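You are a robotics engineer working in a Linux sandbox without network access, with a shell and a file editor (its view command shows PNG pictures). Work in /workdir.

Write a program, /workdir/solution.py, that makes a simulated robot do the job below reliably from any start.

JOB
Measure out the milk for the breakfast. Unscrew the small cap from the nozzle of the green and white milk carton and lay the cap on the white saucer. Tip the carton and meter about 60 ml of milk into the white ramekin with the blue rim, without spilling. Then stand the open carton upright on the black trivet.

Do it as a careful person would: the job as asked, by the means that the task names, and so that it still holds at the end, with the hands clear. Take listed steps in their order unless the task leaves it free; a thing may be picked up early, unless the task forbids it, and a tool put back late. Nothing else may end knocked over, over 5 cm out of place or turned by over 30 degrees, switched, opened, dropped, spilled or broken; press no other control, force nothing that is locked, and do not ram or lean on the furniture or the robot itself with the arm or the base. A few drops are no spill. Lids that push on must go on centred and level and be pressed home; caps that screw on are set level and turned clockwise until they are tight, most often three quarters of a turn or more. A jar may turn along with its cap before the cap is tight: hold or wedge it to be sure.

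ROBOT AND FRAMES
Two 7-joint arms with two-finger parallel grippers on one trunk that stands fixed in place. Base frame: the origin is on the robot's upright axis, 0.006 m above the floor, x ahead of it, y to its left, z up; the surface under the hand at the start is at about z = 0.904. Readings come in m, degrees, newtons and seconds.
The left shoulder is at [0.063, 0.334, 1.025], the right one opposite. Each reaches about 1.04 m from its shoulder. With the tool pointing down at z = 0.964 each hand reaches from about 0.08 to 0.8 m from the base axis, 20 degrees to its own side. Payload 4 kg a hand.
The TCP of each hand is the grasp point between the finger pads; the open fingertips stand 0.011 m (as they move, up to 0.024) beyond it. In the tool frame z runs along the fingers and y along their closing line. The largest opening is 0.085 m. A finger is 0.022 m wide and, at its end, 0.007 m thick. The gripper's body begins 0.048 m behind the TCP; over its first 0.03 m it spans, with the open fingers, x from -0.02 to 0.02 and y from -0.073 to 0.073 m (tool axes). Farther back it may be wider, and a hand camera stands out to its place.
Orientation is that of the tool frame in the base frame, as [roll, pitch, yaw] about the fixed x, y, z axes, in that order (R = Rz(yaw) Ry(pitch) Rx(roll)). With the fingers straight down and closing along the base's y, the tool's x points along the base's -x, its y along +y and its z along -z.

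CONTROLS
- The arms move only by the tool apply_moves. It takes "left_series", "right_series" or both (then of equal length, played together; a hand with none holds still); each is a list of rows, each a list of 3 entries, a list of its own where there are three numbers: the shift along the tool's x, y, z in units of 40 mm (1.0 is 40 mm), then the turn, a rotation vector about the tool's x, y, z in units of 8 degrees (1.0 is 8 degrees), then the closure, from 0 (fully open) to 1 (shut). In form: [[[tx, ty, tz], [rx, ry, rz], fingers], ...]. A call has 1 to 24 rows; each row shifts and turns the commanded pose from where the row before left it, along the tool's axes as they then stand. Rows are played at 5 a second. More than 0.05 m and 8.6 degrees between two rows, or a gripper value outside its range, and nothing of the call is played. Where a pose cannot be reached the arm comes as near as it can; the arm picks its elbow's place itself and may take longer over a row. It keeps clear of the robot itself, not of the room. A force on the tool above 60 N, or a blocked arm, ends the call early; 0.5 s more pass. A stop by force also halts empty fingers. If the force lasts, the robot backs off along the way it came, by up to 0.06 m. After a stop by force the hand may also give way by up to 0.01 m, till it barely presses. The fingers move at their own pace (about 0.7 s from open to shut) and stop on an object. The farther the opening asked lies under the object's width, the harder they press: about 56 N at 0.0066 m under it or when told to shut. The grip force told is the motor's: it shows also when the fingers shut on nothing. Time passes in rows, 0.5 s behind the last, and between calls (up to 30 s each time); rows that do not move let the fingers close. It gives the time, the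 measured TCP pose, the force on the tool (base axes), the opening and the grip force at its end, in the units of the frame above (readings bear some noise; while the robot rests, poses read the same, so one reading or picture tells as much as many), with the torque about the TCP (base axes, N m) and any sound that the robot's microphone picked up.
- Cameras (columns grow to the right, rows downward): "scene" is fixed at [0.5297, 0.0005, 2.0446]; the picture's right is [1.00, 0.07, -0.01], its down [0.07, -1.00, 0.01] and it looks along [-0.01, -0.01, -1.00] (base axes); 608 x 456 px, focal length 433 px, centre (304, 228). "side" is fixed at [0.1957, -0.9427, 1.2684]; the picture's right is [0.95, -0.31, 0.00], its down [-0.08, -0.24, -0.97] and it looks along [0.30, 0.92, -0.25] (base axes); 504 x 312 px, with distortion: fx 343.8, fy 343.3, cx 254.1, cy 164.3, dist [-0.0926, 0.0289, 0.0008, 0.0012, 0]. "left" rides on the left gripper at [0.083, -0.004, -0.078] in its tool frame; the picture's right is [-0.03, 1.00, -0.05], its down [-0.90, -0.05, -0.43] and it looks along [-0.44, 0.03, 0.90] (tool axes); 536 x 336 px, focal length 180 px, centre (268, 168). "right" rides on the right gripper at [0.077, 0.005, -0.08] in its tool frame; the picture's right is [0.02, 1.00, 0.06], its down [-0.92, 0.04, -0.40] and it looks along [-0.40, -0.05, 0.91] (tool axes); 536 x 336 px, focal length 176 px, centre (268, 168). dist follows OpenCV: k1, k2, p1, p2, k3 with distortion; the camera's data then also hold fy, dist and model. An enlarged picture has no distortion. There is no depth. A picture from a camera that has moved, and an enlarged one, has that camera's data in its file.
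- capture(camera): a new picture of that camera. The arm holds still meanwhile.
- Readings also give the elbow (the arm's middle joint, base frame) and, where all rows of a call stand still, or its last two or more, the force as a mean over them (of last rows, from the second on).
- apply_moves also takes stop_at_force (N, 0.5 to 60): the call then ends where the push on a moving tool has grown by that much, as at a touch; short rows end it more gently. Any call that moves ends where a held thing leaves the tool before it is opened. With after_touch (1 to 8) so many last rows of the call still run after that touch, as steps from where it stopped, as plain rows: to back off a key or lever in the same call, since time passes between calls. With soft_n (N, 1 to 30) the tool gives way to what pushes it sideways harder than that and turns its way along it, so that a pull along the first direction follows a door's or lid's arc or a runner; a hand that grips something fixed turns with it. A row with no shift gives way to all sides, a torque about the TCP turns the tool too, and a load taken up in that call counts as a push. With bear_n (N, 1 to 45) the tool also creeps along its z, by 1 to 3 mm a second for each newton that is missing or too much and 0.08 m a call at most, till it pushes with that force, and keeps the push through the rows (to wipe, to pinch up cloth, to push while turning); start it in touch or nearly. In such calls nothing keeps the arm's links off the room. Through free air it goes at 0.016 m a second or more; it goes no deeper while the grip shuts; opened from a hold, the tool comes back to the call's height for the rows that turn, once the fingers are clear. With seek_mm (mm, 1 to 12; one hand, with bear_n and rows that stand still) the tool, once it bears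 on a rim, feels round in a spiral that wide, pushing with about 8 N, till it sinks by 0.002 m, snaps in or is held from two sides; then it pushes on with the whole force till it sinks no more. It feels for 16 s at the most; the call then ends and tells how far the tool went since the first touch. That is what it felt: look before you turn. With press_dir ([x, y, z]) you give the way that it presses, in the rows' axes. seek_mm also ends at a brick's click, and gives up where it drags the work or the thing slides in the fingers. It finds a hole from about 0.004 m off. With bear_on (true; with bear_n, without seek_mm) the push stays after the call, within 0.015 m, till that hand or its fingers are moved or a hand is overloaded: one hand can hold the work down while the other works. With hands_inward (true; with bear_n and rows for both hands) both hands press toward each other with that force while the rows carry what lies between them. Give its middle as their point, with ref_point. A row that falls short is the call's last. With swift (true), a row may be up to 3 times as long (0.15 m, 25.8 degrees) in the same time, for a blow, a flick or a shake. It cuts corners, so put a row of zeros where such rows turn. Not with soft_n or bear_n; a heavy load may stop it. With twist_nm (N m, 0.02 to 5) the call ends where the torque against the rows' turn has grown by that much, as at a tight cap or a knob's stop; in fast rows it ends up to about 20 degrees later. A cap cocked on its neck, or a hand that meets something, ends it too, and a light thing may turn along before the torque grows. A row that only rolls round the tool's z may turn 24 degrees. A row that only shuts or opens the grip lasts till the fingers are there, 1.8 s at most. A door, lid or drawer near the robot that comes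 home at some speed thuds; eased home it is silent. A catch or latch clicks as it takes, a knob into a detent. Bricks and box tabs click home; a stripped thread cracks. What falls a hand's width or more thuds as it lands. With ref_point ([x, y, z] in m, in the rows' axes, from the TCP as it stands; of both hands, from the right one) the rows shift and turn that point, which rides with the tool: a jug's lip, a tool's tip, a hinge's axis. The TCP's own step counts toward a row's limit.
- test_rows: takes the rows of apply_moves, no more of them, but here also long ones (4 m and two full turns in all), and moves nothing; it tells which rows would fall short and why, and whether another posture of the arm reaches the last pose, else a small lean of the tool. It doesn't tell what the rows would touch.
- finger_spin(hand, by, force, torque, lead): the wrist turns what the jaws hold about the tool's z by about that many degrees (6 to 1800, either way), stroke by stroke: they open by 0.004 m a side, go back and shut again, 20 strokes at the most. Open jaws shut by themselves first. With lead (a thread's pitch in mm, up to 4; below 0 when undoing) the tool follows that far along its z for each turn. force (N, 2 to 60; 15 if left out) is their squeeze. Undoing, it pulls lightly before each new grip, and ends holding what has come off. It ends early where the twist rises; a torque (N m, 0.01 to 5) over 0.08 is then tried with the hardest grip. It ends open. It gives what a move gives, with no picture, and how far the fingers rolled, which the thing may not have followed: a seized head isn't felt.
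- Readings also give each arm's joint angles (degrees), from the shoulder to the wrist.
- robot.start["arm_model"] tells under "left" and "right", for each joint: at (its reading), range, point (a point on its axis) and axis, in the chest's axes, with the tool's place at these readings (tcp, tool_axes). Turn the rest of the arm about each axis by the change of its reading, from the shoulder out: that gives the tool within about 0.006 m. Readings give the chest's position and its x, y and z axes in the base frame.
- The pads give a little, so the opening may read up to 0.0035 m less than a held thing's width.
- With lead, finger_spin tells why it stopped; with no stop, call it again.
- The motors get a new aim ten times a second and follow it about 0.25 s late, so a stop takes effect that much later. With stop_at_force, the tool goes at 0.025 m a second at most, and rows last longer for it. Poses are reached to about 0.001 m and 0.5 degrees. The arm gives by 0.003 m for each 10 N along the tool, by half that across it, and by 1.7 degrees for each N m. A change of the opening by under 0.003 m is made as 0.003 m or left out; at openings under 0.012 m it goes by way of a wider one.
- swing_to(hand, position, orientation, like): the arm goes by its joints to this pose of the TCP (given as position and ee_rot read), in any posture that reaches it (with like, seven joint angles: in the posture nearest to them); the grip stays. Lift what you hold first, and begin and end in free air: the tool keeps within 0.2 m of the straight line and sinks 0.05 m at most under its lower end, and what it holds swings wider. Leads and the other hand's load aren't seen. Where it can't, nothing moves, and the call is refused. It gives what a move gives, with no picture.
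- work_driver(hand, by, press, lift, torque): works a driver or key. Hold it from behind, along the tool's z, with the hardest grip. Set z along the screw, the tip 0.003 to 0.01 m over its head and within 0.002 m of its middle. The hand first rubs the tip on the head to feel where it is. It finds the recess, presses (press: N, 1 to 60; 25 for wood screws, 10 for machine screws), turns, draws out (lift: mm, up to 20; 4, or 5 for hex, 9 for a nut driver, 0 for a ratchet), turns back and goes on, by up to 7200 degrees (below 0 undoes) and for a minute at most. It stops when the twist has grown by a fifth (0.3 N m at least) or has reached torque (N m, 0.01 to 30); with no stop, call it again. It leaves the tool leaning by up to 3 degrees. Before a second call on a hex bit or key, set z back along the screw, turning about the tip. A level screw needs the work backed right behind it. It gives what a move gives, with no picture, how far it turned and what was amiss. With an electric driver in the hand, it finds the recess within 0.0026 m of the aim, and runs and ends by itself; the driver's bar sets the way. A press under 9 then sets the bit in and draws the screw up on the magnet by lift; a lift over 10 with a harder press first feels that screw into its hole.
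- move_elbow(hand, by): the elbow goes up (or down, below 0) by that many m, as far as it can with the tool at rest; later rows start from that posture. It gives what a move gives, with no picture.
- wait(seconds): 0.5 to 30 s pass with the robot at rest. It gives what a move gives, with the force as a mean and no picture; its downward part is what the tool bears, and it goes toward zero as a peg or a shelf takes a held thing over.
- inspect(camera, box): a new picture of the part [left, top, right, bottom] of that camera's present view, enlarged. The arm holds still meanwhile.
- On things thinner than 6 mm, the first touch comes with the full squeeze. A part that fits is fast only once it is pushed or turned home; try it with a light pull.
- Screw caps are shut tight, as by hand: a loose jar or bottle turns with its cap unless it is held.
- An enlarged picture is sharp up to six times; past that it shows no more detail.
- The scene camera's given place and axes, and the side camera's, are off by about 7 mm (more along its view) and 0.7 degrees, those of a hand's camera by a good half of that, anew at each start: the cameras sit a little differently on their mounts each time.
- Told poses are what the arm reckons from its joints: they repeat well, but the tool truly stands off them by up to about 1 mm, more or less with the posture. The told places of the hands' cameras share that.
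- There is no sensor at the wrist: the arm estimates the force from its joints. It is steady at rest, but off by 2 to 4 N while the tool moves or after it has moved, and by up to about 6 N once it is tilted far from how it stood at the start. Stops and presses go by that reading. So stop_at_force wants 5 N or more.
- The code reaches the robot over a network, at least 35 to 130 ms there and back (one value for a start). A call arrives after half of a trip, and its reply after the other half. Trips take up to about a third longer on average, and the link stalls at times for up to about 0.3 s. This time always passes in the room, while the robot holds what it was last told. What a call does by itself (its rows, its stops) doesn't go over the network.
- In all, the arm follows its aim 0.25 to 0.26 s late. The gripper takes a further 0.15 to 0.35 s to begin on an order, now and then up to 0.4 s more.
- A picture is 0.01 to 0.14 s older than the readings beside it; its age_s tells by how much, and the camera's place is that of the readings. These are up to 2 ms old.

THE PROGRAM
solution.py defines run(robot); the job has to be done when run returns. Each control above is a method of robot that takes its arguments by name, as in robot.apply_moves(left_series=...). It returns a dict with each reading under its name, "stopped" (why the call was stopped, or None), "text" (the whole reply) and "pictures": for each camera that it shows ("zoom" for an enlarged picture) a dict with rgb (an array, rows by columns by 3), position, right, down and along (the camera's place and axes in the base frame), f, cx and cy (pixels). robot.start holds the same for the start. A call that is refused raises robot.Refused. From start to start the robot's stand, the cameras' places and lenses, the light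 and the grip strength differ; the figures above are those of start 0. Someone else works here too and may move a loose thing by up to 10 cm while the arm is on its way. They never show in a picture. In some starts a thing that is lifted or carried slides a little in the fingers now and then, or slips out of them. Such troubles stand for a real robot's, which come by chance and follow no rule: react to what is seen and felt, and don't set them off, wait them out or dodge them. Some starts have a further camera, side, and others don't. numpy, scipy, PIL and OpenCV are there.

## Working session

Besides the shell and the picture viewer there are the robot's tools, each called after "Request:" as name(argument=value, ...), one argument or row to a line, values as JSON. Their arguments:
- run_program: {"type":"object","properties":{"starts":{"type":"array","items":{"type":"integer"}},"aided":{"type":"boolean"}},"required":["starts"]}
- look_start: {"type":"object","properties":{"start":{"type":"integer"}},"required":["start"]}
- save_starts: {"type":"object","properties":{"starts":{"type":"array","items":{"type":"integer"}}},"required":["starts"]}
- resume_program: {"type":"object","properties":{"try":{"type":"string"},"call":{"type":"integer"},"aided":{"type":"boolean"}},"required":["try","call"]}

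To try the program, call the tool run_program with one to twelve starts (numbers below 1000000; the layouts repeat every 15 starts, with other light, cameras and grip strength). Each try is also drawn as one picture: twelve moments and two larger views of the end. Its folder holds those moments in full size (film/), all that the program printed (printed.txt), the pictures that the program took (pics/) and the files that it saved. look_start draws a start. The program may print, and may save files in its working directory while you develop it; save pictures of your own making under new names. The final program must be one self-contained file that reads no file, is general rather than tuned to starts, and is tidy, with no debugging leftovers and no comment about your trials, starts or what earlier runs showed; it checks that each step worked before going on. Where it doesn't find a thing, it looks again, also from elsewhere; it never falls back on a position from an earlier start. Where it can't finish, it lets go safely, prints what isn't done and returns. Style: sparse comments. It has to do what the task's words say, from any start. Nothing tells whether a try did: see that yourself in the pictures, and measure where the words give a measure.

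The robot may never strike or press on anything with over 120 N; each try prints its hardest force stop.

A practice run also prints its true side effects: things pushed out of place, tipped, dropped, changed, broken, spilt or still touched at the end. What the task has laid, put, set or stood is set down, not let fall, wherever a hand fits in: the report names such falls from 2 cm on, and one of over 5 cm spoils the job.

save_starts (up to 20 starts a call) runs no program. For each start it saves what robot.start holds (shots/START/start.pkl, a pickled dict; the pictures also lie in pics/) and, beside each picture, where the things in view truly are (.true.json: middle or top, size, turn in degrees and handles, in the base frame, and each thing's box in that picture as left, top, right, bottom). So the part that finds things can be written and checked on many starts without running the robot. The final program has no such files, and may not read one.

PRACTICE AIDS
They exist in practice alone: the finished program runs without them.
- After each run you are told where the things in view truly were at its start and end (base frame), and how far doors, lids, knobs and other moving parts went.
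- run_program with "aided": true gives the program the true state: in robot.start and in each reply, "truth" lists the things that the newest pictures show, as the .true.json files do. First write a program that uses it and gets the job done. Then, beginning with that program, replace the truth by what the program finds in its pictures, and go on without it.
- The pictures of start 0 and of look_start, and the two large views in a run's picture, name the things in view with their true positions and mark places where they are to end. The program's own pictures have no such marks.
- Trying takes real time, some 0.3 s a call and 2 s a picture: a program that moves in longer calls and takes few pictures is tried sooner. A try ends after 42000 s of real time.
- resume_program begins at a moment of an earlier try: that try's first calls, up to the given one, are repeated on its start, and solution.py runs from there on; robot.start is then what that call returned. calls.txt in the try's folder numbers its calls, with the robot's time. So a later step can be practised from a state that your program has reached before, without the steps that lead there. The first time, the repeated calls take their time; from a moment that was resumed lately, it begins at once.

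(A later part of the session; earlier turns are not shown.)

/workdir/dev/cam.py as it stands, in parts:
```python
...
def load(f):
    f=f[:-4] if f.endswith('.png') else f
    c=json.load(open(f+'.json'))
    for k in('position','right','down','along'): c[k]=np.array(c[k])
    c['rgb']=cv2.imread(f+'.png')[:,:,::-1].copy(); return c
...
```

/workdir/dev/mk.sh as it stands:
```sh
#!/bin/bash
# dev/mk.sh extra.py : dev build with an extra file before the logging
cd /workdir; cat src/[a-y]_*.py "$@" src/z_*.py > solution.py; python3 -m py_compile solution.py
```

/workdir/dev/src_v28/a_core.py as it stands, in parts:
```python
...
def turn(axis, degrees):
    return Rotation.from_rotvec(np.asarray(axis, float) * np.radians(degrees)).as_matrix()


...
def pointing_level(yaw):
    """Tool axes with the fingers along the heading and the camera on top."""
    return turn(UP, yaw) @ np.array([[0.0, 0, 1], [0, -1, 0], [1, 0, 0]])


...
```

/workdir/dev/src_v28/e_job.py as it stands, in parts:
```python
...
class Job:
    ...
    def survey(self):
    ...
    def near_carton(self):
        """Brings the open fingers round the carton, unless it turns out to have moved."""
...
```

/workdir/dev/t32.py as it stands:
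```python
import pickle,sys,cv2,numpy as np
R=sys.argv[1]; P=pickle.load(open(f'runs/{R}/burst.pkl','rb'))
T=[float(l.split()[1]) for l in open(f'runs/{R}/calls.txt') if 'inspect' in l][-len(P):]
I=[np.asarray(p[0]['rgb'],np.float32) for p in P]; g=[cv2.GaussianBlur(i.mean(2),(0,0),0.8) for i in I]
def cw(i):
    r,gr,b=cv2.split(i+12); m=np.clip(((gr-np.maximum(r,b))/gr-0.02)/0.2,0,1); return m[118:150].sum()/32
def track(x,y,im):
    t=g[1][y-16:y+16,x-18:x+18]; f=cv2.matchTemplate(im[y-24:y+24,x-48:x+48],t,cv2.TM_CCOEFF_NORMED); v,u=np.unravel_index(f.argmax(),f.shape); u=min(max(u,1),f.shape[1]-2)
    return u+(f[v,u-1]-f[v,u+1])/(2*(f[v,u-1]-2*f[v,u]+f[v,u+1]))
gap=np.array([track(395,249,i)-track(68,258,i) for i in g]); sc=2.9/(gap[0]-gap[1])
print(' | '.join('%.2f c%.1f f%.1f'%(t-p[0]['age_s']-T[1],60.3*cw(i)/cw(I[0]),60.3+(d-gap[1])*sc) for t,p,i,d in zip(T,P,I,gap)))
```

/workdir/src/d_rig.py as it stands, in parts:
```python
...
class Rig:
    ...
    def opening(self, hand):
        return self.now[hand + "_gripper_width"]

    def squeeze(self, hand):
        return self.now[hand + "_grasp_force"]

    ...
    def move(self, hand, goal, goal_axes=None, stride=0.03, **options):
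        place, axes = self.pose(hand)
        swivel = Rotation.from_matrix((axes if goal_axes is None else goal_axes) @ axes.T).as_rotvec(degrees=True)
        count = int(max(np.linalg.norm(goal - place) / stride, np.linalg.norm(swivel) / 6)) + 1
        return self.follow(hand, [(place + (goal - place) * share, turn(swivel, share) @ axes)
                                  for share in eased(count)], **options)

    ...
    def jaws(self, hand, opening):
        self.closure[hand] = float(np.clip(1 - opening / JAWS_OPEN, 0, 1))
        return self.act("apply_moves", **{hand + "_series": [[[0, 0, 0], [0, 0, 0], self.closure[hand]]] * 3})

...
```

Request:
resume_program(
  try="029_start110",
  call=41,
)

```text
start 110: the program ran to its end; ended at 130 s after 130 calls; force stops 0; side effects: milk broken; milk is still touched; picture: runs/035_start110/film.png
truly, at the start (base frame, m): shelf stable milk carton middle [0.569, -0.214, 1.002], turned -1.0 degrees; blue-rimmed ramekin middle [0.667, 0.188, 0.94], turned 29.0 degrees; trivet middle [0.753, -0.11, 0.917], turned -12.0 degrees; sifter lid middle [0.373, 0.218, 0.958], turned 35.0 degrees; lid middle [0.569, -0.214, 1.094], turned -1.0 degrees; cinnamon shaker middle [0.373, 0.218, 0.932], turned 35.0 degrees; spoon middle [0.41, -0.206, 0.917], turned 44.0 degrees; breakfast bowl middle [0.412, -0.036, 0.942], turned -1.0 degrees; eggshell middle [0.468, 0.258, 0.921], turned 18.0 degrees; half-cup measure middle [0.536, 0.157, 0.925], turned -145.0 degrees; quarter-cup measure middle [0.537, 0.034, 0.92], turned 143.0 degrees; glass measuring jug middle [0.379, 0.362, 0.956], turned 44.0 degrees; small plastic cup middle [0.607, 0.078, 0.927], turned -13.0 degrees; eggshell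 middle [0.545, 0.309, 0.931], turned -3.0 degrees; saucer middle [0.493, -0.407, 0.918], turned -3.0 degrees
truly, at the end (base frame, m): shelf stable milk carton middle [0.57, -0.214, 1.002], turned -1.0 degrees; blue-rimmed ramekin middle [0.667, 0.188, 0.94], turned 29.0 degrees; trivet middle [0.753, -0.11, 0.917], turned -12.0 degrees; lid middle [0.57, -0.214, 1.094], turned -1.0 degrees; spoon middle [0.41, -0.206, 0.917], turned 44.0 degrees; saucer middle [0.493, -0.407, 0.918], turned -3.0 degrees; breakfast bowl middle [0.412, -0.036, 0.942], turned -1.0 degrees; quarter-cup measure middle [0.537, 0.034, 0.92], turned 143.0 degrees; cane syrup bottle flip lid middle [0.583, -0.594, 1.072], turned to -0.0 degrees (shut 0.0, open 150.0); small plastic cup middle [0.607, 0.078, 0.927], turned -13.0 degrees; cane syrup bottle middle [0.582, -0.594, 0.988], turned 130.0 degrees; bag of trail mix middle [0.872, -0.338, 1.003], turned 84.0 degrees; half-cup measure middle [0.536, 0.157, 0.925], turned -145.0 degrees; apple middle [0.704, -0.593, 0.94], turned -22.0 degrees
truly, parts that move: cane syrup bottle flip lid turns from 0 (shut) to 150 (open) degrees: -0 at the start, -0 to -0 on the way, -0 at the end
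56.7:56.9/36(1.9)
0.0:57.1/4(2.3)
57.3:57.6/3(1.1)
54.3:55.9/19(1.2)
0.0:55.9/19(2.4)
57.3:57.6/1(1.2)
54.3:55.9/15(2.3)
0.0:55.9/15(2.3)
56.9:57.6/3(1.2)
53.9:53.6/44 CRACK(1.8)
0.0:54.8/9(2.4)
55.7:55.9/1(1.1)
```

```bash
cd /workdir && R=$(ls runs | tail -1); python3 dev/t32.py $R | sed 's/ c/ /g; s/ f/ /g'; grep -B2 -A0 inspect runs/$R/calls.txt | grep -v "inspect\|--" | tail -14 | tr '\n' ';'
```

```text
-1.31 60.3 63.2 | -0.08 60.0 60.3 | 1.90 54.1 57.8 | 1.90 53.9 55.7 | 2.01 54.0 57.4 | 2.01 54.4 57.5 | 2.10 55.0 57.4 | 2.21 55.2 57.5 | 2.21 55.3 57.6 | 2.30 55.3 57.8 | 2.40 55.3 57.8 | 2.41 55.3 57.8 | 2.50 55.3 57.8 | 2.61 55.3 57.8 | 2.61 55.3 57.8 | 2.72 55.3 57.8 | 2.82 55.3 57.8 | 2.82 55.3 57.8 | 2.92 55.3 57.8 | 2.90 55.3 57.8 | 3.02 55.3 57.8 | 3.09 55.3 57.8 | 4.19 55.3 57.8 | 23.19 53.1 55.9 | 23.30 53.1 55.9 | 23.40 53.1 55.9 | 23.39 53.1 55.9 | 23.50 53.1 55.9 | 23.62 53.1 55.9 | 23.59 53.1 55.9 | 23.70 53.1 55.9 | 23.70 53.1 55.9 | 23.79 53.1 55.9 | 23.90 53.1 55.9 | 23.91 53.1 55.9 | 24.01 53.1 55.9 | 24.10 53.1 55.9 | 24.10 53.1 55.9 | 24.20 53.1 55.9 | 24.31 53.1 55.9 | 24.30 53.1 55.9 | 24.40 53.1 55.9 | 24.50 53.1 55.9 | 25.62 53.1 55.9 | 32.02 52.5 55.9 | 32.12 52.5 56.0 | 32.19 52.5 56.0 | 32.20 52.5 56.0 | 32.32 52.5 55.9 | 32.42 52.5 55.9 | 32.40 52.5 56.0 | 32.49 52.5 56.0 | 32.52 52.5 55.9 | 32.59 52.5 56.0 | 32.69 52.5 55.9 | 32.70 52.5 56.0 | 32.79 52.5 56.0 | 32.91 52.5 56.0 | 32.91 52.5 55.9 | 33.01 52.5 56.0 | 33.02 52.5 56.0 | 33.09 52.5 56.8 | 33.22 52.5 55.9 | 33.21 52.5 55.9 | 34.39 52.5 55.9 | 42.62 48.5 55.9 | 42.72 49.6 55.9 | 42.81 49.9 55.8 | 42.82 50.0 56.0 | 42.89 50.0 56.0 | 43.02 50.0 56.0 | 43.00 50.0 56.0 | 43.20 50.0 55.9 | 43.32 50.0 56.0 | 43.32 50.0 56.1 | 43.42 50.0 56.0 | 43.52 50.0 56.0 | 43.50 50.0 56.0 | 43.62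 50.0 56.0 | 43.72 50.0 56.0 | 43.71 50.0 56.0 | 43.80 50.0 56.0 | 43.89 50.0 56.0 | 43.90 50.0 56.0 | 44.01 50.0 56.0 | 45.11 50.0 56.0
43 70.8 s apply_moves;44 71.9 s apply_moves;46 73.2 s apply_moves;48 75.1 s apply_moves;69 77.4 s wait;85 95.3 s apply_moves;86 96.5 s apply_moves;107 98.9 s wait;111 103.0 s apply_moves;112 105.3 s apply_moves;133 107.6 s wait;139 114.1 s apply_moves;140 115.9 s apply_moves;161 118.3 s wait;
```

```bash
cd /workdir && cat > dev/x_crush5.py <<'E'


def run(robot):
    import pickle
    warnings.simplefilter("ignore")
    job = Job(robot); rig = job.rig; rig.jaws("left", 0); Fmax = rig.squeeze("left"); rig.jaws("left", 0.085)
    job.survey(); job.near_carton(); out = []; rng = np.random.default_rng(); c = 60.0
    def S(o, t): return (o, rig.opening("left") * 1000, rig.squeeze("left"), bool(rig.now["stopped"]), "crack" in rig.now["text"], rig.now["time"] - t)
    def J(o): t = rig.now["time"]; rig.jaws("left", o / 1000); return S(o, t)
    def R(os):
        t = rig.now["time"]; rig.act("apply_moves", left_series=[[[0, 0, 0.0075 * (-1) ** k], [0, 0, 0], float(1 - o / 85)] for k, o in enumerate(os)]); return S(os[-1], t)
    for k in range(48):
        t = _D["truth"][_N["carton"]]; x, y, z, a = rng.uniform(0.016, 0.021), rng.uniform(-.001, .001), job.grip[2], rng.uniform(-0.7, 0.7)
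        flange = np.r_[t["centre"][:2], t["foot_top_z"][0] + 0.1773]
        rig.move("left", flange - turn(UP, t["yaw"] + a) @ (x, y, z), pointing_level(t["yaw"] + a), stride=0.02)
        n = (3, 3, 3, 3, 4, 4, 4, 4)[k] if k < 8 else int(rng.integers(2, 7))
        J(c + 1.2); seq = [R([c - 2.2] * n + [c - 4.2] * (11 - n))]; seq.append(J(c - 4.2))
        out.append(dict(c=c, n=n, seq=seq))
        J(c + 7)
        for _ in range(16):
            J(c + 2.8); r = J(c - 0.5); J(c + 7)
            if r[2] > 1.2: c += min(0, -0.5 + r[2] / 4); break
            c -= 0.4
        if c < 46: break
    pickle.dump((Fmax, out), open("res.pkl", "wb"))
E
dev/mk.sh dev/x_crush5.py; cat > dev/t34.py <<'E'
import pickle,glob,sys
for f in sorted(glob.glob('/workdir/runs/%03d_*/res.pkl'%int(sys.argv[1]))):
    Fmax,out=pickle.load(open(f,'rb')); print(f.split('/')[3],'Fmax',Fmax,len(out)); c=0; s=[]
    for o in out[:int(sys.argv[2])]:
        a,b=o['seq'][0],o['seq'][-1]
        s.append(('[c%.1f] '%o['c'] if abs(o['c']-c)>0.25 else '')+'n%s %.1f/%.0f%s%s%s'%(o['n'],b[1]-b[0],b[2],'!'*(a[3] or b[3]),'C'*(a[4] or b[4]),'(%.1f)'%a[5] if abs(a[5]-2.8)>0.15 else ''))
        if abs(o['c']-c)>0.25: c=o['c']
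    print('  ',', '.join(s))
E
```

```text
(no output)
```

Request:
run_program(
  starts=[21,36,101,110],
  aided=true,
)

```text
start 21: the program ran to its end; ended at 782 s after 506 calls; force stops 0; side effects: milk broken; the hand isn't clear of milk; picture: runs/036_start21/film.png
truly, at the start (base frame, m): shelf stable milk carton middle [0.536, -0.166, 1.002], turned 5.0 degrees; blue-rimmed ramekin middle [0.586, 0.25, 0.94], turned 42.0 degrees; trivet middle [0.716, -0.057, 0.917], turned 23.0 degrees; lid middle [0.536, -0.166, 1.094], turned 5.0 degrees; sifter lid middle [0.33, 0.226, 0.958], turned -18.0 degrees; breakfast bowl middle [0.36, -0.006, 0.942], turned 5.0 degrees; spoon middle [0.388, -0.136, 0.917], turned 23.0 degrees; cinnamon shaker middle [0.33, 0.226, 0.932], turned -18.0 degrees; quarter-cup measure middle [0.477, 0.077, 0.92], turned 149.0 degrees; half-cup measure middle [0.462, 0.199, 0.925], turned -139.0 degrees; small plastic cup middle [0.542, 0.149, 0.927], turned -37.0 degrees; eggshell middle [0.37, 0.308, 0.922], turned -38.0 degrees; saucer middle [0.481, -0.327, 0.918], turned 10.0 degrees; glass measuring jug middle [0.284, 0.401, 0.956], turned -16.0 degrees; eggshell middle [0.503, 0.354, 0.93], turned 3.0 degrees; dish soap pump middle [0.658, -0.414, 1.067], slid to -0.0 (shut 0.0, open 0.013)
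truly, at the end (base frame, m): shelf stable milk carton middle [0.549, -0.175, 1.002], turned 4.0 degrees; blue-rimmed ramekin middle [0.586, 0.25, 0.94], turned 42.0 degrees; trivet middle [0.716, -0.057, 0.917], turned 23.0 degrees; lid middle [0.549, -0.175, 1.094], turned 4.0 degrees; spoon middle [0.388, -0.136, 0.917], turned 23.0 degrees; saucer middle [0.481, -0.327, 0.918], turned 10.0 degrees; breakfast bowl middle [0.36, -0.006, 0.942], turned 5.0 degrees; quarter-cup measure middle [0.477, 0.077, 0.92], turned 149.0 degrees; dish soap pump middle [0.658, -0.414, 1.067], slid to -0.0 (shut 0.0, open 0.013); dish soap middle [0.651, -0.421, 0.977], turned -135.0 degrees; small plastic cup middle [0.542, 0.149, 0.927], turned -37.0 degrees; cane syrup bottle flip lid middle [0.887, -0.242, 1.071], turned to -0.0 degrees (shut 0.0, open 150.0); cane syrup bottle middle [0.887, -0.242, 0.988], turned -179.0 degrees; half-cup measure middle [0.462, 0.199, 0.925], turned -139.0 degrees
truly, parts that move: dish soap pump slides from 0 (shut) to 13 (open) mm: -0 at the start, -0 to -0 on the way, -0 at the end; cane syrup bottle flip lid turns from 0 (shut) to 150 (open) degrees: -0 at the start, -0 to -0 on the way, -0 at the end
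real 1000 s, 28 pictures

start 36: the program ran to its end; ended at 447 s after 305 calls; force stops 0; side effects: milk broken; the hand isn't clear of milk; picture: runs/036_start36/film.png
truly, at the start (base frame, m): shelf stable milk carton middle [0.535, -0.166, 1.002], turned 5.0 degrees; blue-rimmed ramekin middle [0.586, 0.25, 0.94], turned 42.0 degrees; trivet middle [0.716, -0.057, 0.917], turned 23.0 degrees; lid middle [0.535, -0.166, 1.094], turned 5.0 degrees; sifter lid middle [0.33, 0.226, 0.958], turned -18.0 degrees; cinnamon shaker middle [0.33, 0.226, 0.932], turned -18.0 degrees; breakfast bowl middle [0.36, -0.007, 0.942], turned 5.0 degrees; half-cup measure middle [0.462, 0.199, 0.925], turned -139.0 degrees; quarter-cup measure middle [0.477, 0.076, 0.92], turned 149.0 degrees; small plastic cup middle [0.542, 0.149, 0.927], turned -37.0 degrees; eggshell middle [0.37, 0.308, 0.922], turned -38.0 degrees; spoon middle [0.388, -0.136, 0.917], turned 23.0 degrees; glass measuring jug middle [0.284, 0.401, 0.956], turned -16.0 degrees; saucer middle [0.481, -0.327, 0.918], turned 10.0 degrees; eggshell middle [0.503, 0.353, 0.93], turned 3.0 degrees; dish soap pump middle [0.658, -0.414, 1.067], slid to -0.0 (shut 0.0, open 0.013)
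truly, at the end (base frame, m): shelf stable milk carton middle [0.545, -0.169, 1.002], turned 4.0 degrees; blue-rimmed ramekin middle [0.586, 0.25, 0.94], turned 42.0 degrees; trivet middle [0.716, -0.057, 0.917], turned 23.0 degrees; lid middle [0.545, -0.169, 1.094], turned 4.0 degrees; spoon middle [0.388, -0.136, 0.917], turned 23.0 degrees; saucer middle [0.481, -0.327, 0.918], turned 10.0 degrees; breakfast bowl middle [0.36, -0.007, 0.942], turned 5.0 degrees; quarter-cup measure middle [0.477, 0.076, 0.92], turned 149.0 degrees; dish soap pump middle [0.658, -0.414, 1.067], slid to -0.0 (shut 0.0, open 0.013); dish soap middle [0.651, -0.421, 0.977], turned -135.0 degrees; small plastic cup middle [0.542, 0.149, 0.927], turned -37.0 degrees; cane syrup bottle flip lid middle [0.887, -0.242, 1.071], turned to -0.0 degrees (shut 0.0, open 150.0); cane syrup bottle middle [0.887, -0.243, 0.988], turned -179.0 degrees; half-cup measure middle [0.462, 0.199, 0.925], turned -139.0 degrees; sifter lid middle [0.33, 0.226, 0.958], turned -18.0 degrees
truly, parts that move: dish soap pump slides from 0 (shut) to 13 (open) mm: -0 at the start, -0 to -0 on the way, -0 at the end; cane syrup bottle flip lid turns from 0 (shut) to 150 (open) degrees: -0 at the start, -0 to -0 on the way, -0 at the end
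real 548 s, 27 pictures

start 101: the program ran to its end; ended at 756 s after 488 calls; force stops 0; side effects: milk broken; the hand isn't clear of milk; picture: runs/036_start101/film.png
truly, at the start (base frame, m): shelf stable milk carton middle [0.548, -0.192, 1.004], turned 1.0 degrees; blue-rimmed ramekin middle [0.637, 0.192, 0.941], turned 34.0 degrees; trivet middle [0.464, -0.368, 0.919], turned -13.0 degrees; lid middle [0.548, -0.192, 1.096], turned 1.0 degrees; breakfast bowl middle [0.383, -0.022, 0.943], turned 1.0 degrees; quarter-cup measure middle [0.504, 0.054, 0.921], turned 146.0 degrees; sifter lid middle [0.332, 0.151, 0.959], turned -25.0 degrees; small plastic cup middle [0.564, 0.106, 0.928], turned -20.0 degrees; half-cup measure middle [0.497, 0.177, 0.926], turned -142.0 degrees; cinnamon shaker middle [0.332, 0.151, 0.933], turned -25.0 degrees; spoon middle [0.428, -0.168, 0.918], turned 43.0 degrees; glass measuring jug middle [0.367, 0.303, 0.957], turned -21.0 degrees; eggshell middle [0.526, 0.287, 0.923], turned 23.0 degrees; eggshell middle [0.498, 0.329, 0.931], turned 0.0 degrees; saucer middle [0.736, -0.084, 0.92], turned 16.0 degrees
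truly, at the end (base frame, m): shelf stable milk carton middle [0.545, -0.205, 1.004], turned -9.0 degrees; blue-rimmed ramekin middle [0.637, 0.192, 0.941], turned 34.0 degrees; trivet middle [0.464, -0.368, 0.919], turned -13.0 degrees; lid middle [0.545, -0.205, 1.096], turned -9.0 degrees; spoon middle [0.428, -0.168, 0.918], turned 43.0 degrees; breakfast bowl middle [0.383, -0.022, 0.943], turned 1.0 degrees; quarter-cup measure middle [0.504, 0.054, 0.921], turned 146.0 degrees; saucer middle [0.736, -0.084, 0.92], turned 16.0 degrees; small plastic cup middle [0.564, 0.106, 0.928], turned -20.0 degrees; half-cup measure middle [0.497, 0.177, 0.926], turned -142.0 degrees; sifter lid middle [0.332, 0.151, 0.959], turned -25.0 degrees; cinnamon shaker middle [0.332, 0.151, 0.933], turned -25.0 degrees
real 1027 s, 28 pictures

start 110: the program ran to its end; ended at 654 s after 436 calls; force stops 0; side effects: milk broken; the hand isn't clear of milk; picture: runs/036_start110/film.png
truly, at the start (base frame, m): shelf stable milk carton middle [0.569, -0.214, 1.002], turned -1.0 degrees; blue-rimmed ramekin middle [0.667, 0.188, 0.94], turned 29.0 degrees; trivet middle [0.753, -0.11, 0.917], turned -12.0 degrees; sifter lid middle [0.373, 0.218, 0.958], turned 35.0 degrees; lid middle [0.569, -0.214, 1.094], turned -1.0 degrees; cinnamon shaker middle [0.373, 0.218, 0.932], turned 35.0 degrees; spoon middle [0.41, -0.206, 0.917], turned 44.0 degrees; breakfast bowl middle [0.412, -0.036, 0.942], turned -1.0 degrees; eggshell middle [0.468, 0.258, 0.921], turned 18.0 degrees; half-cup measure middle [0.536, 0.157, 0.925], turned -145.0 degrees; quarter-cup measure middle [0.537, 0.034, 0.92], turned 143.0 degrees; glass measuring jug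 middle [0.379, 0.362, 0.956], turned 44.0 degrees; small plastic cup middle [0.607, 0.078, 0.927], turned -13.0 degrees; eggshell middle [0.545, 0.309, 0.931], turned -3.0 degrees; saucer middle [0.493, -0.407, 0.918], turned -3.0 degrees
truly, at the end (base frame, m): shelf stable milk carton middle [0.582, -0.212, 1.002], turned -1.0 degrees; blue-rimmed ramekin middle [0.667, 0.188, 0.94], turned 29.0 degrees; trivet middle [0.753, -0.11, 0.917], turned -12.0 degrees; lid middle [0.582, -0.212, 1.094], turned -1.0 degrees; spoon middle [0.41, -0.206, 0.917], turned 44.0 degrees; saucer middle [0.493, -0.407, 0.918], turned -3.0 degrees; breakfast bowl middle [0.412, -0.036, 0.942], turned -1.0 degrees; quarter-cup measure middle [0.537, 0.034, 0.92], turned 143.0 degrees; cane syrup bottle flip lid middle [0.583, -0.594, 1.072], turned to -0.0 degrees (shut 0.0, open 150.0); small plastic cup middle [0.607, 0.078, 0.927], turned -13.0 degrees; cane syrup bottle middle [0.582, -0.594, 0.988], turned 130.0 degrees; bag of trail mix middle [0.872, -0.338, 1.003], turned 84.0 degrees; half-cup measure middle [0.536, 0.157, 0.925], turned -145.0 degrees; apple middle [0.704, -0.593, 0.94], turned -22.0 degrees
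truly, parts that move: cane syrup bottle flip lid turns from 0 (shut) to 150 (open) degrees: -0 at the start, -0 to -0 on the way, -0 at the end; dish soap pump slides from 0 (shut) to 13 (open) mm: -0 at the start, -0 to -0 on the way, -0 at the end
real 846 s, 33 pictures
```

```bash
cd /workdir && python3 dev/t34.py $(ls runs | tail -1 | cut -c1-3 | sed 's/^0*//') 48
```

```text
036_start101 Fmax 53.6 48
   [c60.0] n3 1.8/19, [c59.2] n3 2.1/14(3.0), [c58.4] n3 2.2/16, [c58.0] n3 2.1/14, [c57.2] n4 1.7/21(3.0), n4 2.3/18(3.0), n4 2.3/20(3.2), [c56.4] n4 2.5/29, n4 2.5/22, n2 2.0/20C, n2 2.0/21(3.0), [c55.5] n4 2.3/20, [c55.1] n6 2.3/24(3.2), n2 2.3/20, n4 2.3/21(3.2), n4 2.5/22, n2 2.5/27(3.0), n4 2.5/24, n3 2.2/20, [c54.8] n2 2.3/22(3.0), n2 2.5/23(3.0), [c54.5] n5 2.6/25, n4 2.7/25, n4 3.9/35(3.0), n5 2.7/26(3.0), n5 2.7/20, n4 -0.1/8!(1.7), [c50.7] n6 2.3/26(3.2), n4 2.4/22, [c50.2] n4 2.8/28, n2 2.8/32, n2 2.8/27(3.0), n4 2.8/27, n4 2.8/28(3.1), n4 2.8/28, n2 2.8/28(3.0), n2 2.6/30(3.0), n4 2.9/28(3.0), n5 2.9/26(3.2), n4 2.6/28, n3 3.2/35, n3 2.9/32, n6 2.6/30(3.3), n6 2.9/28(3.3), n6 2.9/28(3.2), n2 2.6/30(3.1), n4 2.6/28, n4 2.9/28(3.0)
036_start110 Fmax 73.9 36
   [c60.0] n3 1.1/10, [c58.0] n3 2.1/24, n3 1.8/25, n3 1.8/24, n4 2.1/26(3.1), n4 2.1/24(3.2), n4 2.1/24(3.4), n4 1.8/25(3.3), n4 1.8/26, n2 2.1/23(3.0), [c57.6] n4 2.2/21, n3 1.9/26(3.0), n2 2.3/23, n3 1.9/25, n4 1.9/25(3.2), n2 1.9/19, n6 0.3/0C(3.0), [c52.2] n3 1.9/26(3.0), [c51.4] n6 2.4/29, n5 2.7/31(3.1), n5 2.4/34, n2 2.4/28(3.0), n5 0.3/2!(1.9), [c47.4] n2 2.4/32(3.0), n2 2.8/27, n4 2.4/30, n3 2.4/29, n4 2.4/31, n3 2.4/31, n5 2.5/31, n2 2.5/31, n6 2.5/30(3.2), n5 2.6/34(3.2), n2 2.6/36, n2 2.6/33, n6 0.7/17!(2.2)
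036_start21 Fmax 75.1 48
   [c60.0] n3 2.3/26, n3 1.9/24, [c59.6] n3 2.3/24(3.0), n3 2.7/27, n4 2.3/22, n4 2.3/24(3.1), n4 2.3/24(3.0), n4 2.3/24(3.2), n2 -0.3/0!C(2.3), [c53.2] n4 1.7/25(3.2), n6 1.9/26(3.2), [c52.2] n3 2.3/29(3.0), n2 2.3/33(3.0), n4 2.7/31, n3 2.4/28, n2 2.4/29(3.4), n2 2.8/26, n4 2.8/29(3.0), n3 2.4/33, n6 2.8/32(3.0), n2 2.4/32, n6 2.4/30(3.2), n2 2.5/29(3.0), n6 2.2/34(3.0), n5 2.5/30(3.0), n5 2.2/34, n4 2.5/34, n6 2.5/31!(2.3), n4 2.5/32, n3 2.5/33(3.0), n3 2.5/30, n5 2.5/27(3.0), n4 2.5/30, n6 2.5/30(3.0), n3 2.5/30(3.0), n3 2.5/34, n4 2.5/31, n2 2.5/28(3.0), n4 2.2/31, n2 2.5/27, n5 -0.1/1!(2.0), [c48.0] n5 2.1/27(3.0), n5 2.1/27(3.2), n5 2.3/27, [c47.6] n2 2.1/33, n6 2.2/29(3.2), [c47.3] n2 2.4/30, n3 2.6/36
036_start36 Fmax 66.5 20
   [c60.0] n3 1.8/22, n3 1.8/16, [c58.8] n3 1.8/18, [c58.0] n3 2.1/18, [c57.2] n4 2.2/26, n4 2.2/24, n4 2.6/22, n4 2.2/21, n5 2.4/26(3.2), n6 -0.0/0C, [c52.1] n5 2.5/23, n4 2.2/26(3.0), n3 2.3/28, n2 2.3/26(3.0), n4 2.3/27, n3 2.3/26(3.0), [c51.7] n6 0.5/0, [c47.7] n6 2.5/24(3.0), [c47.3] n5 2.5/31(3.1), n6 0.6/11
```

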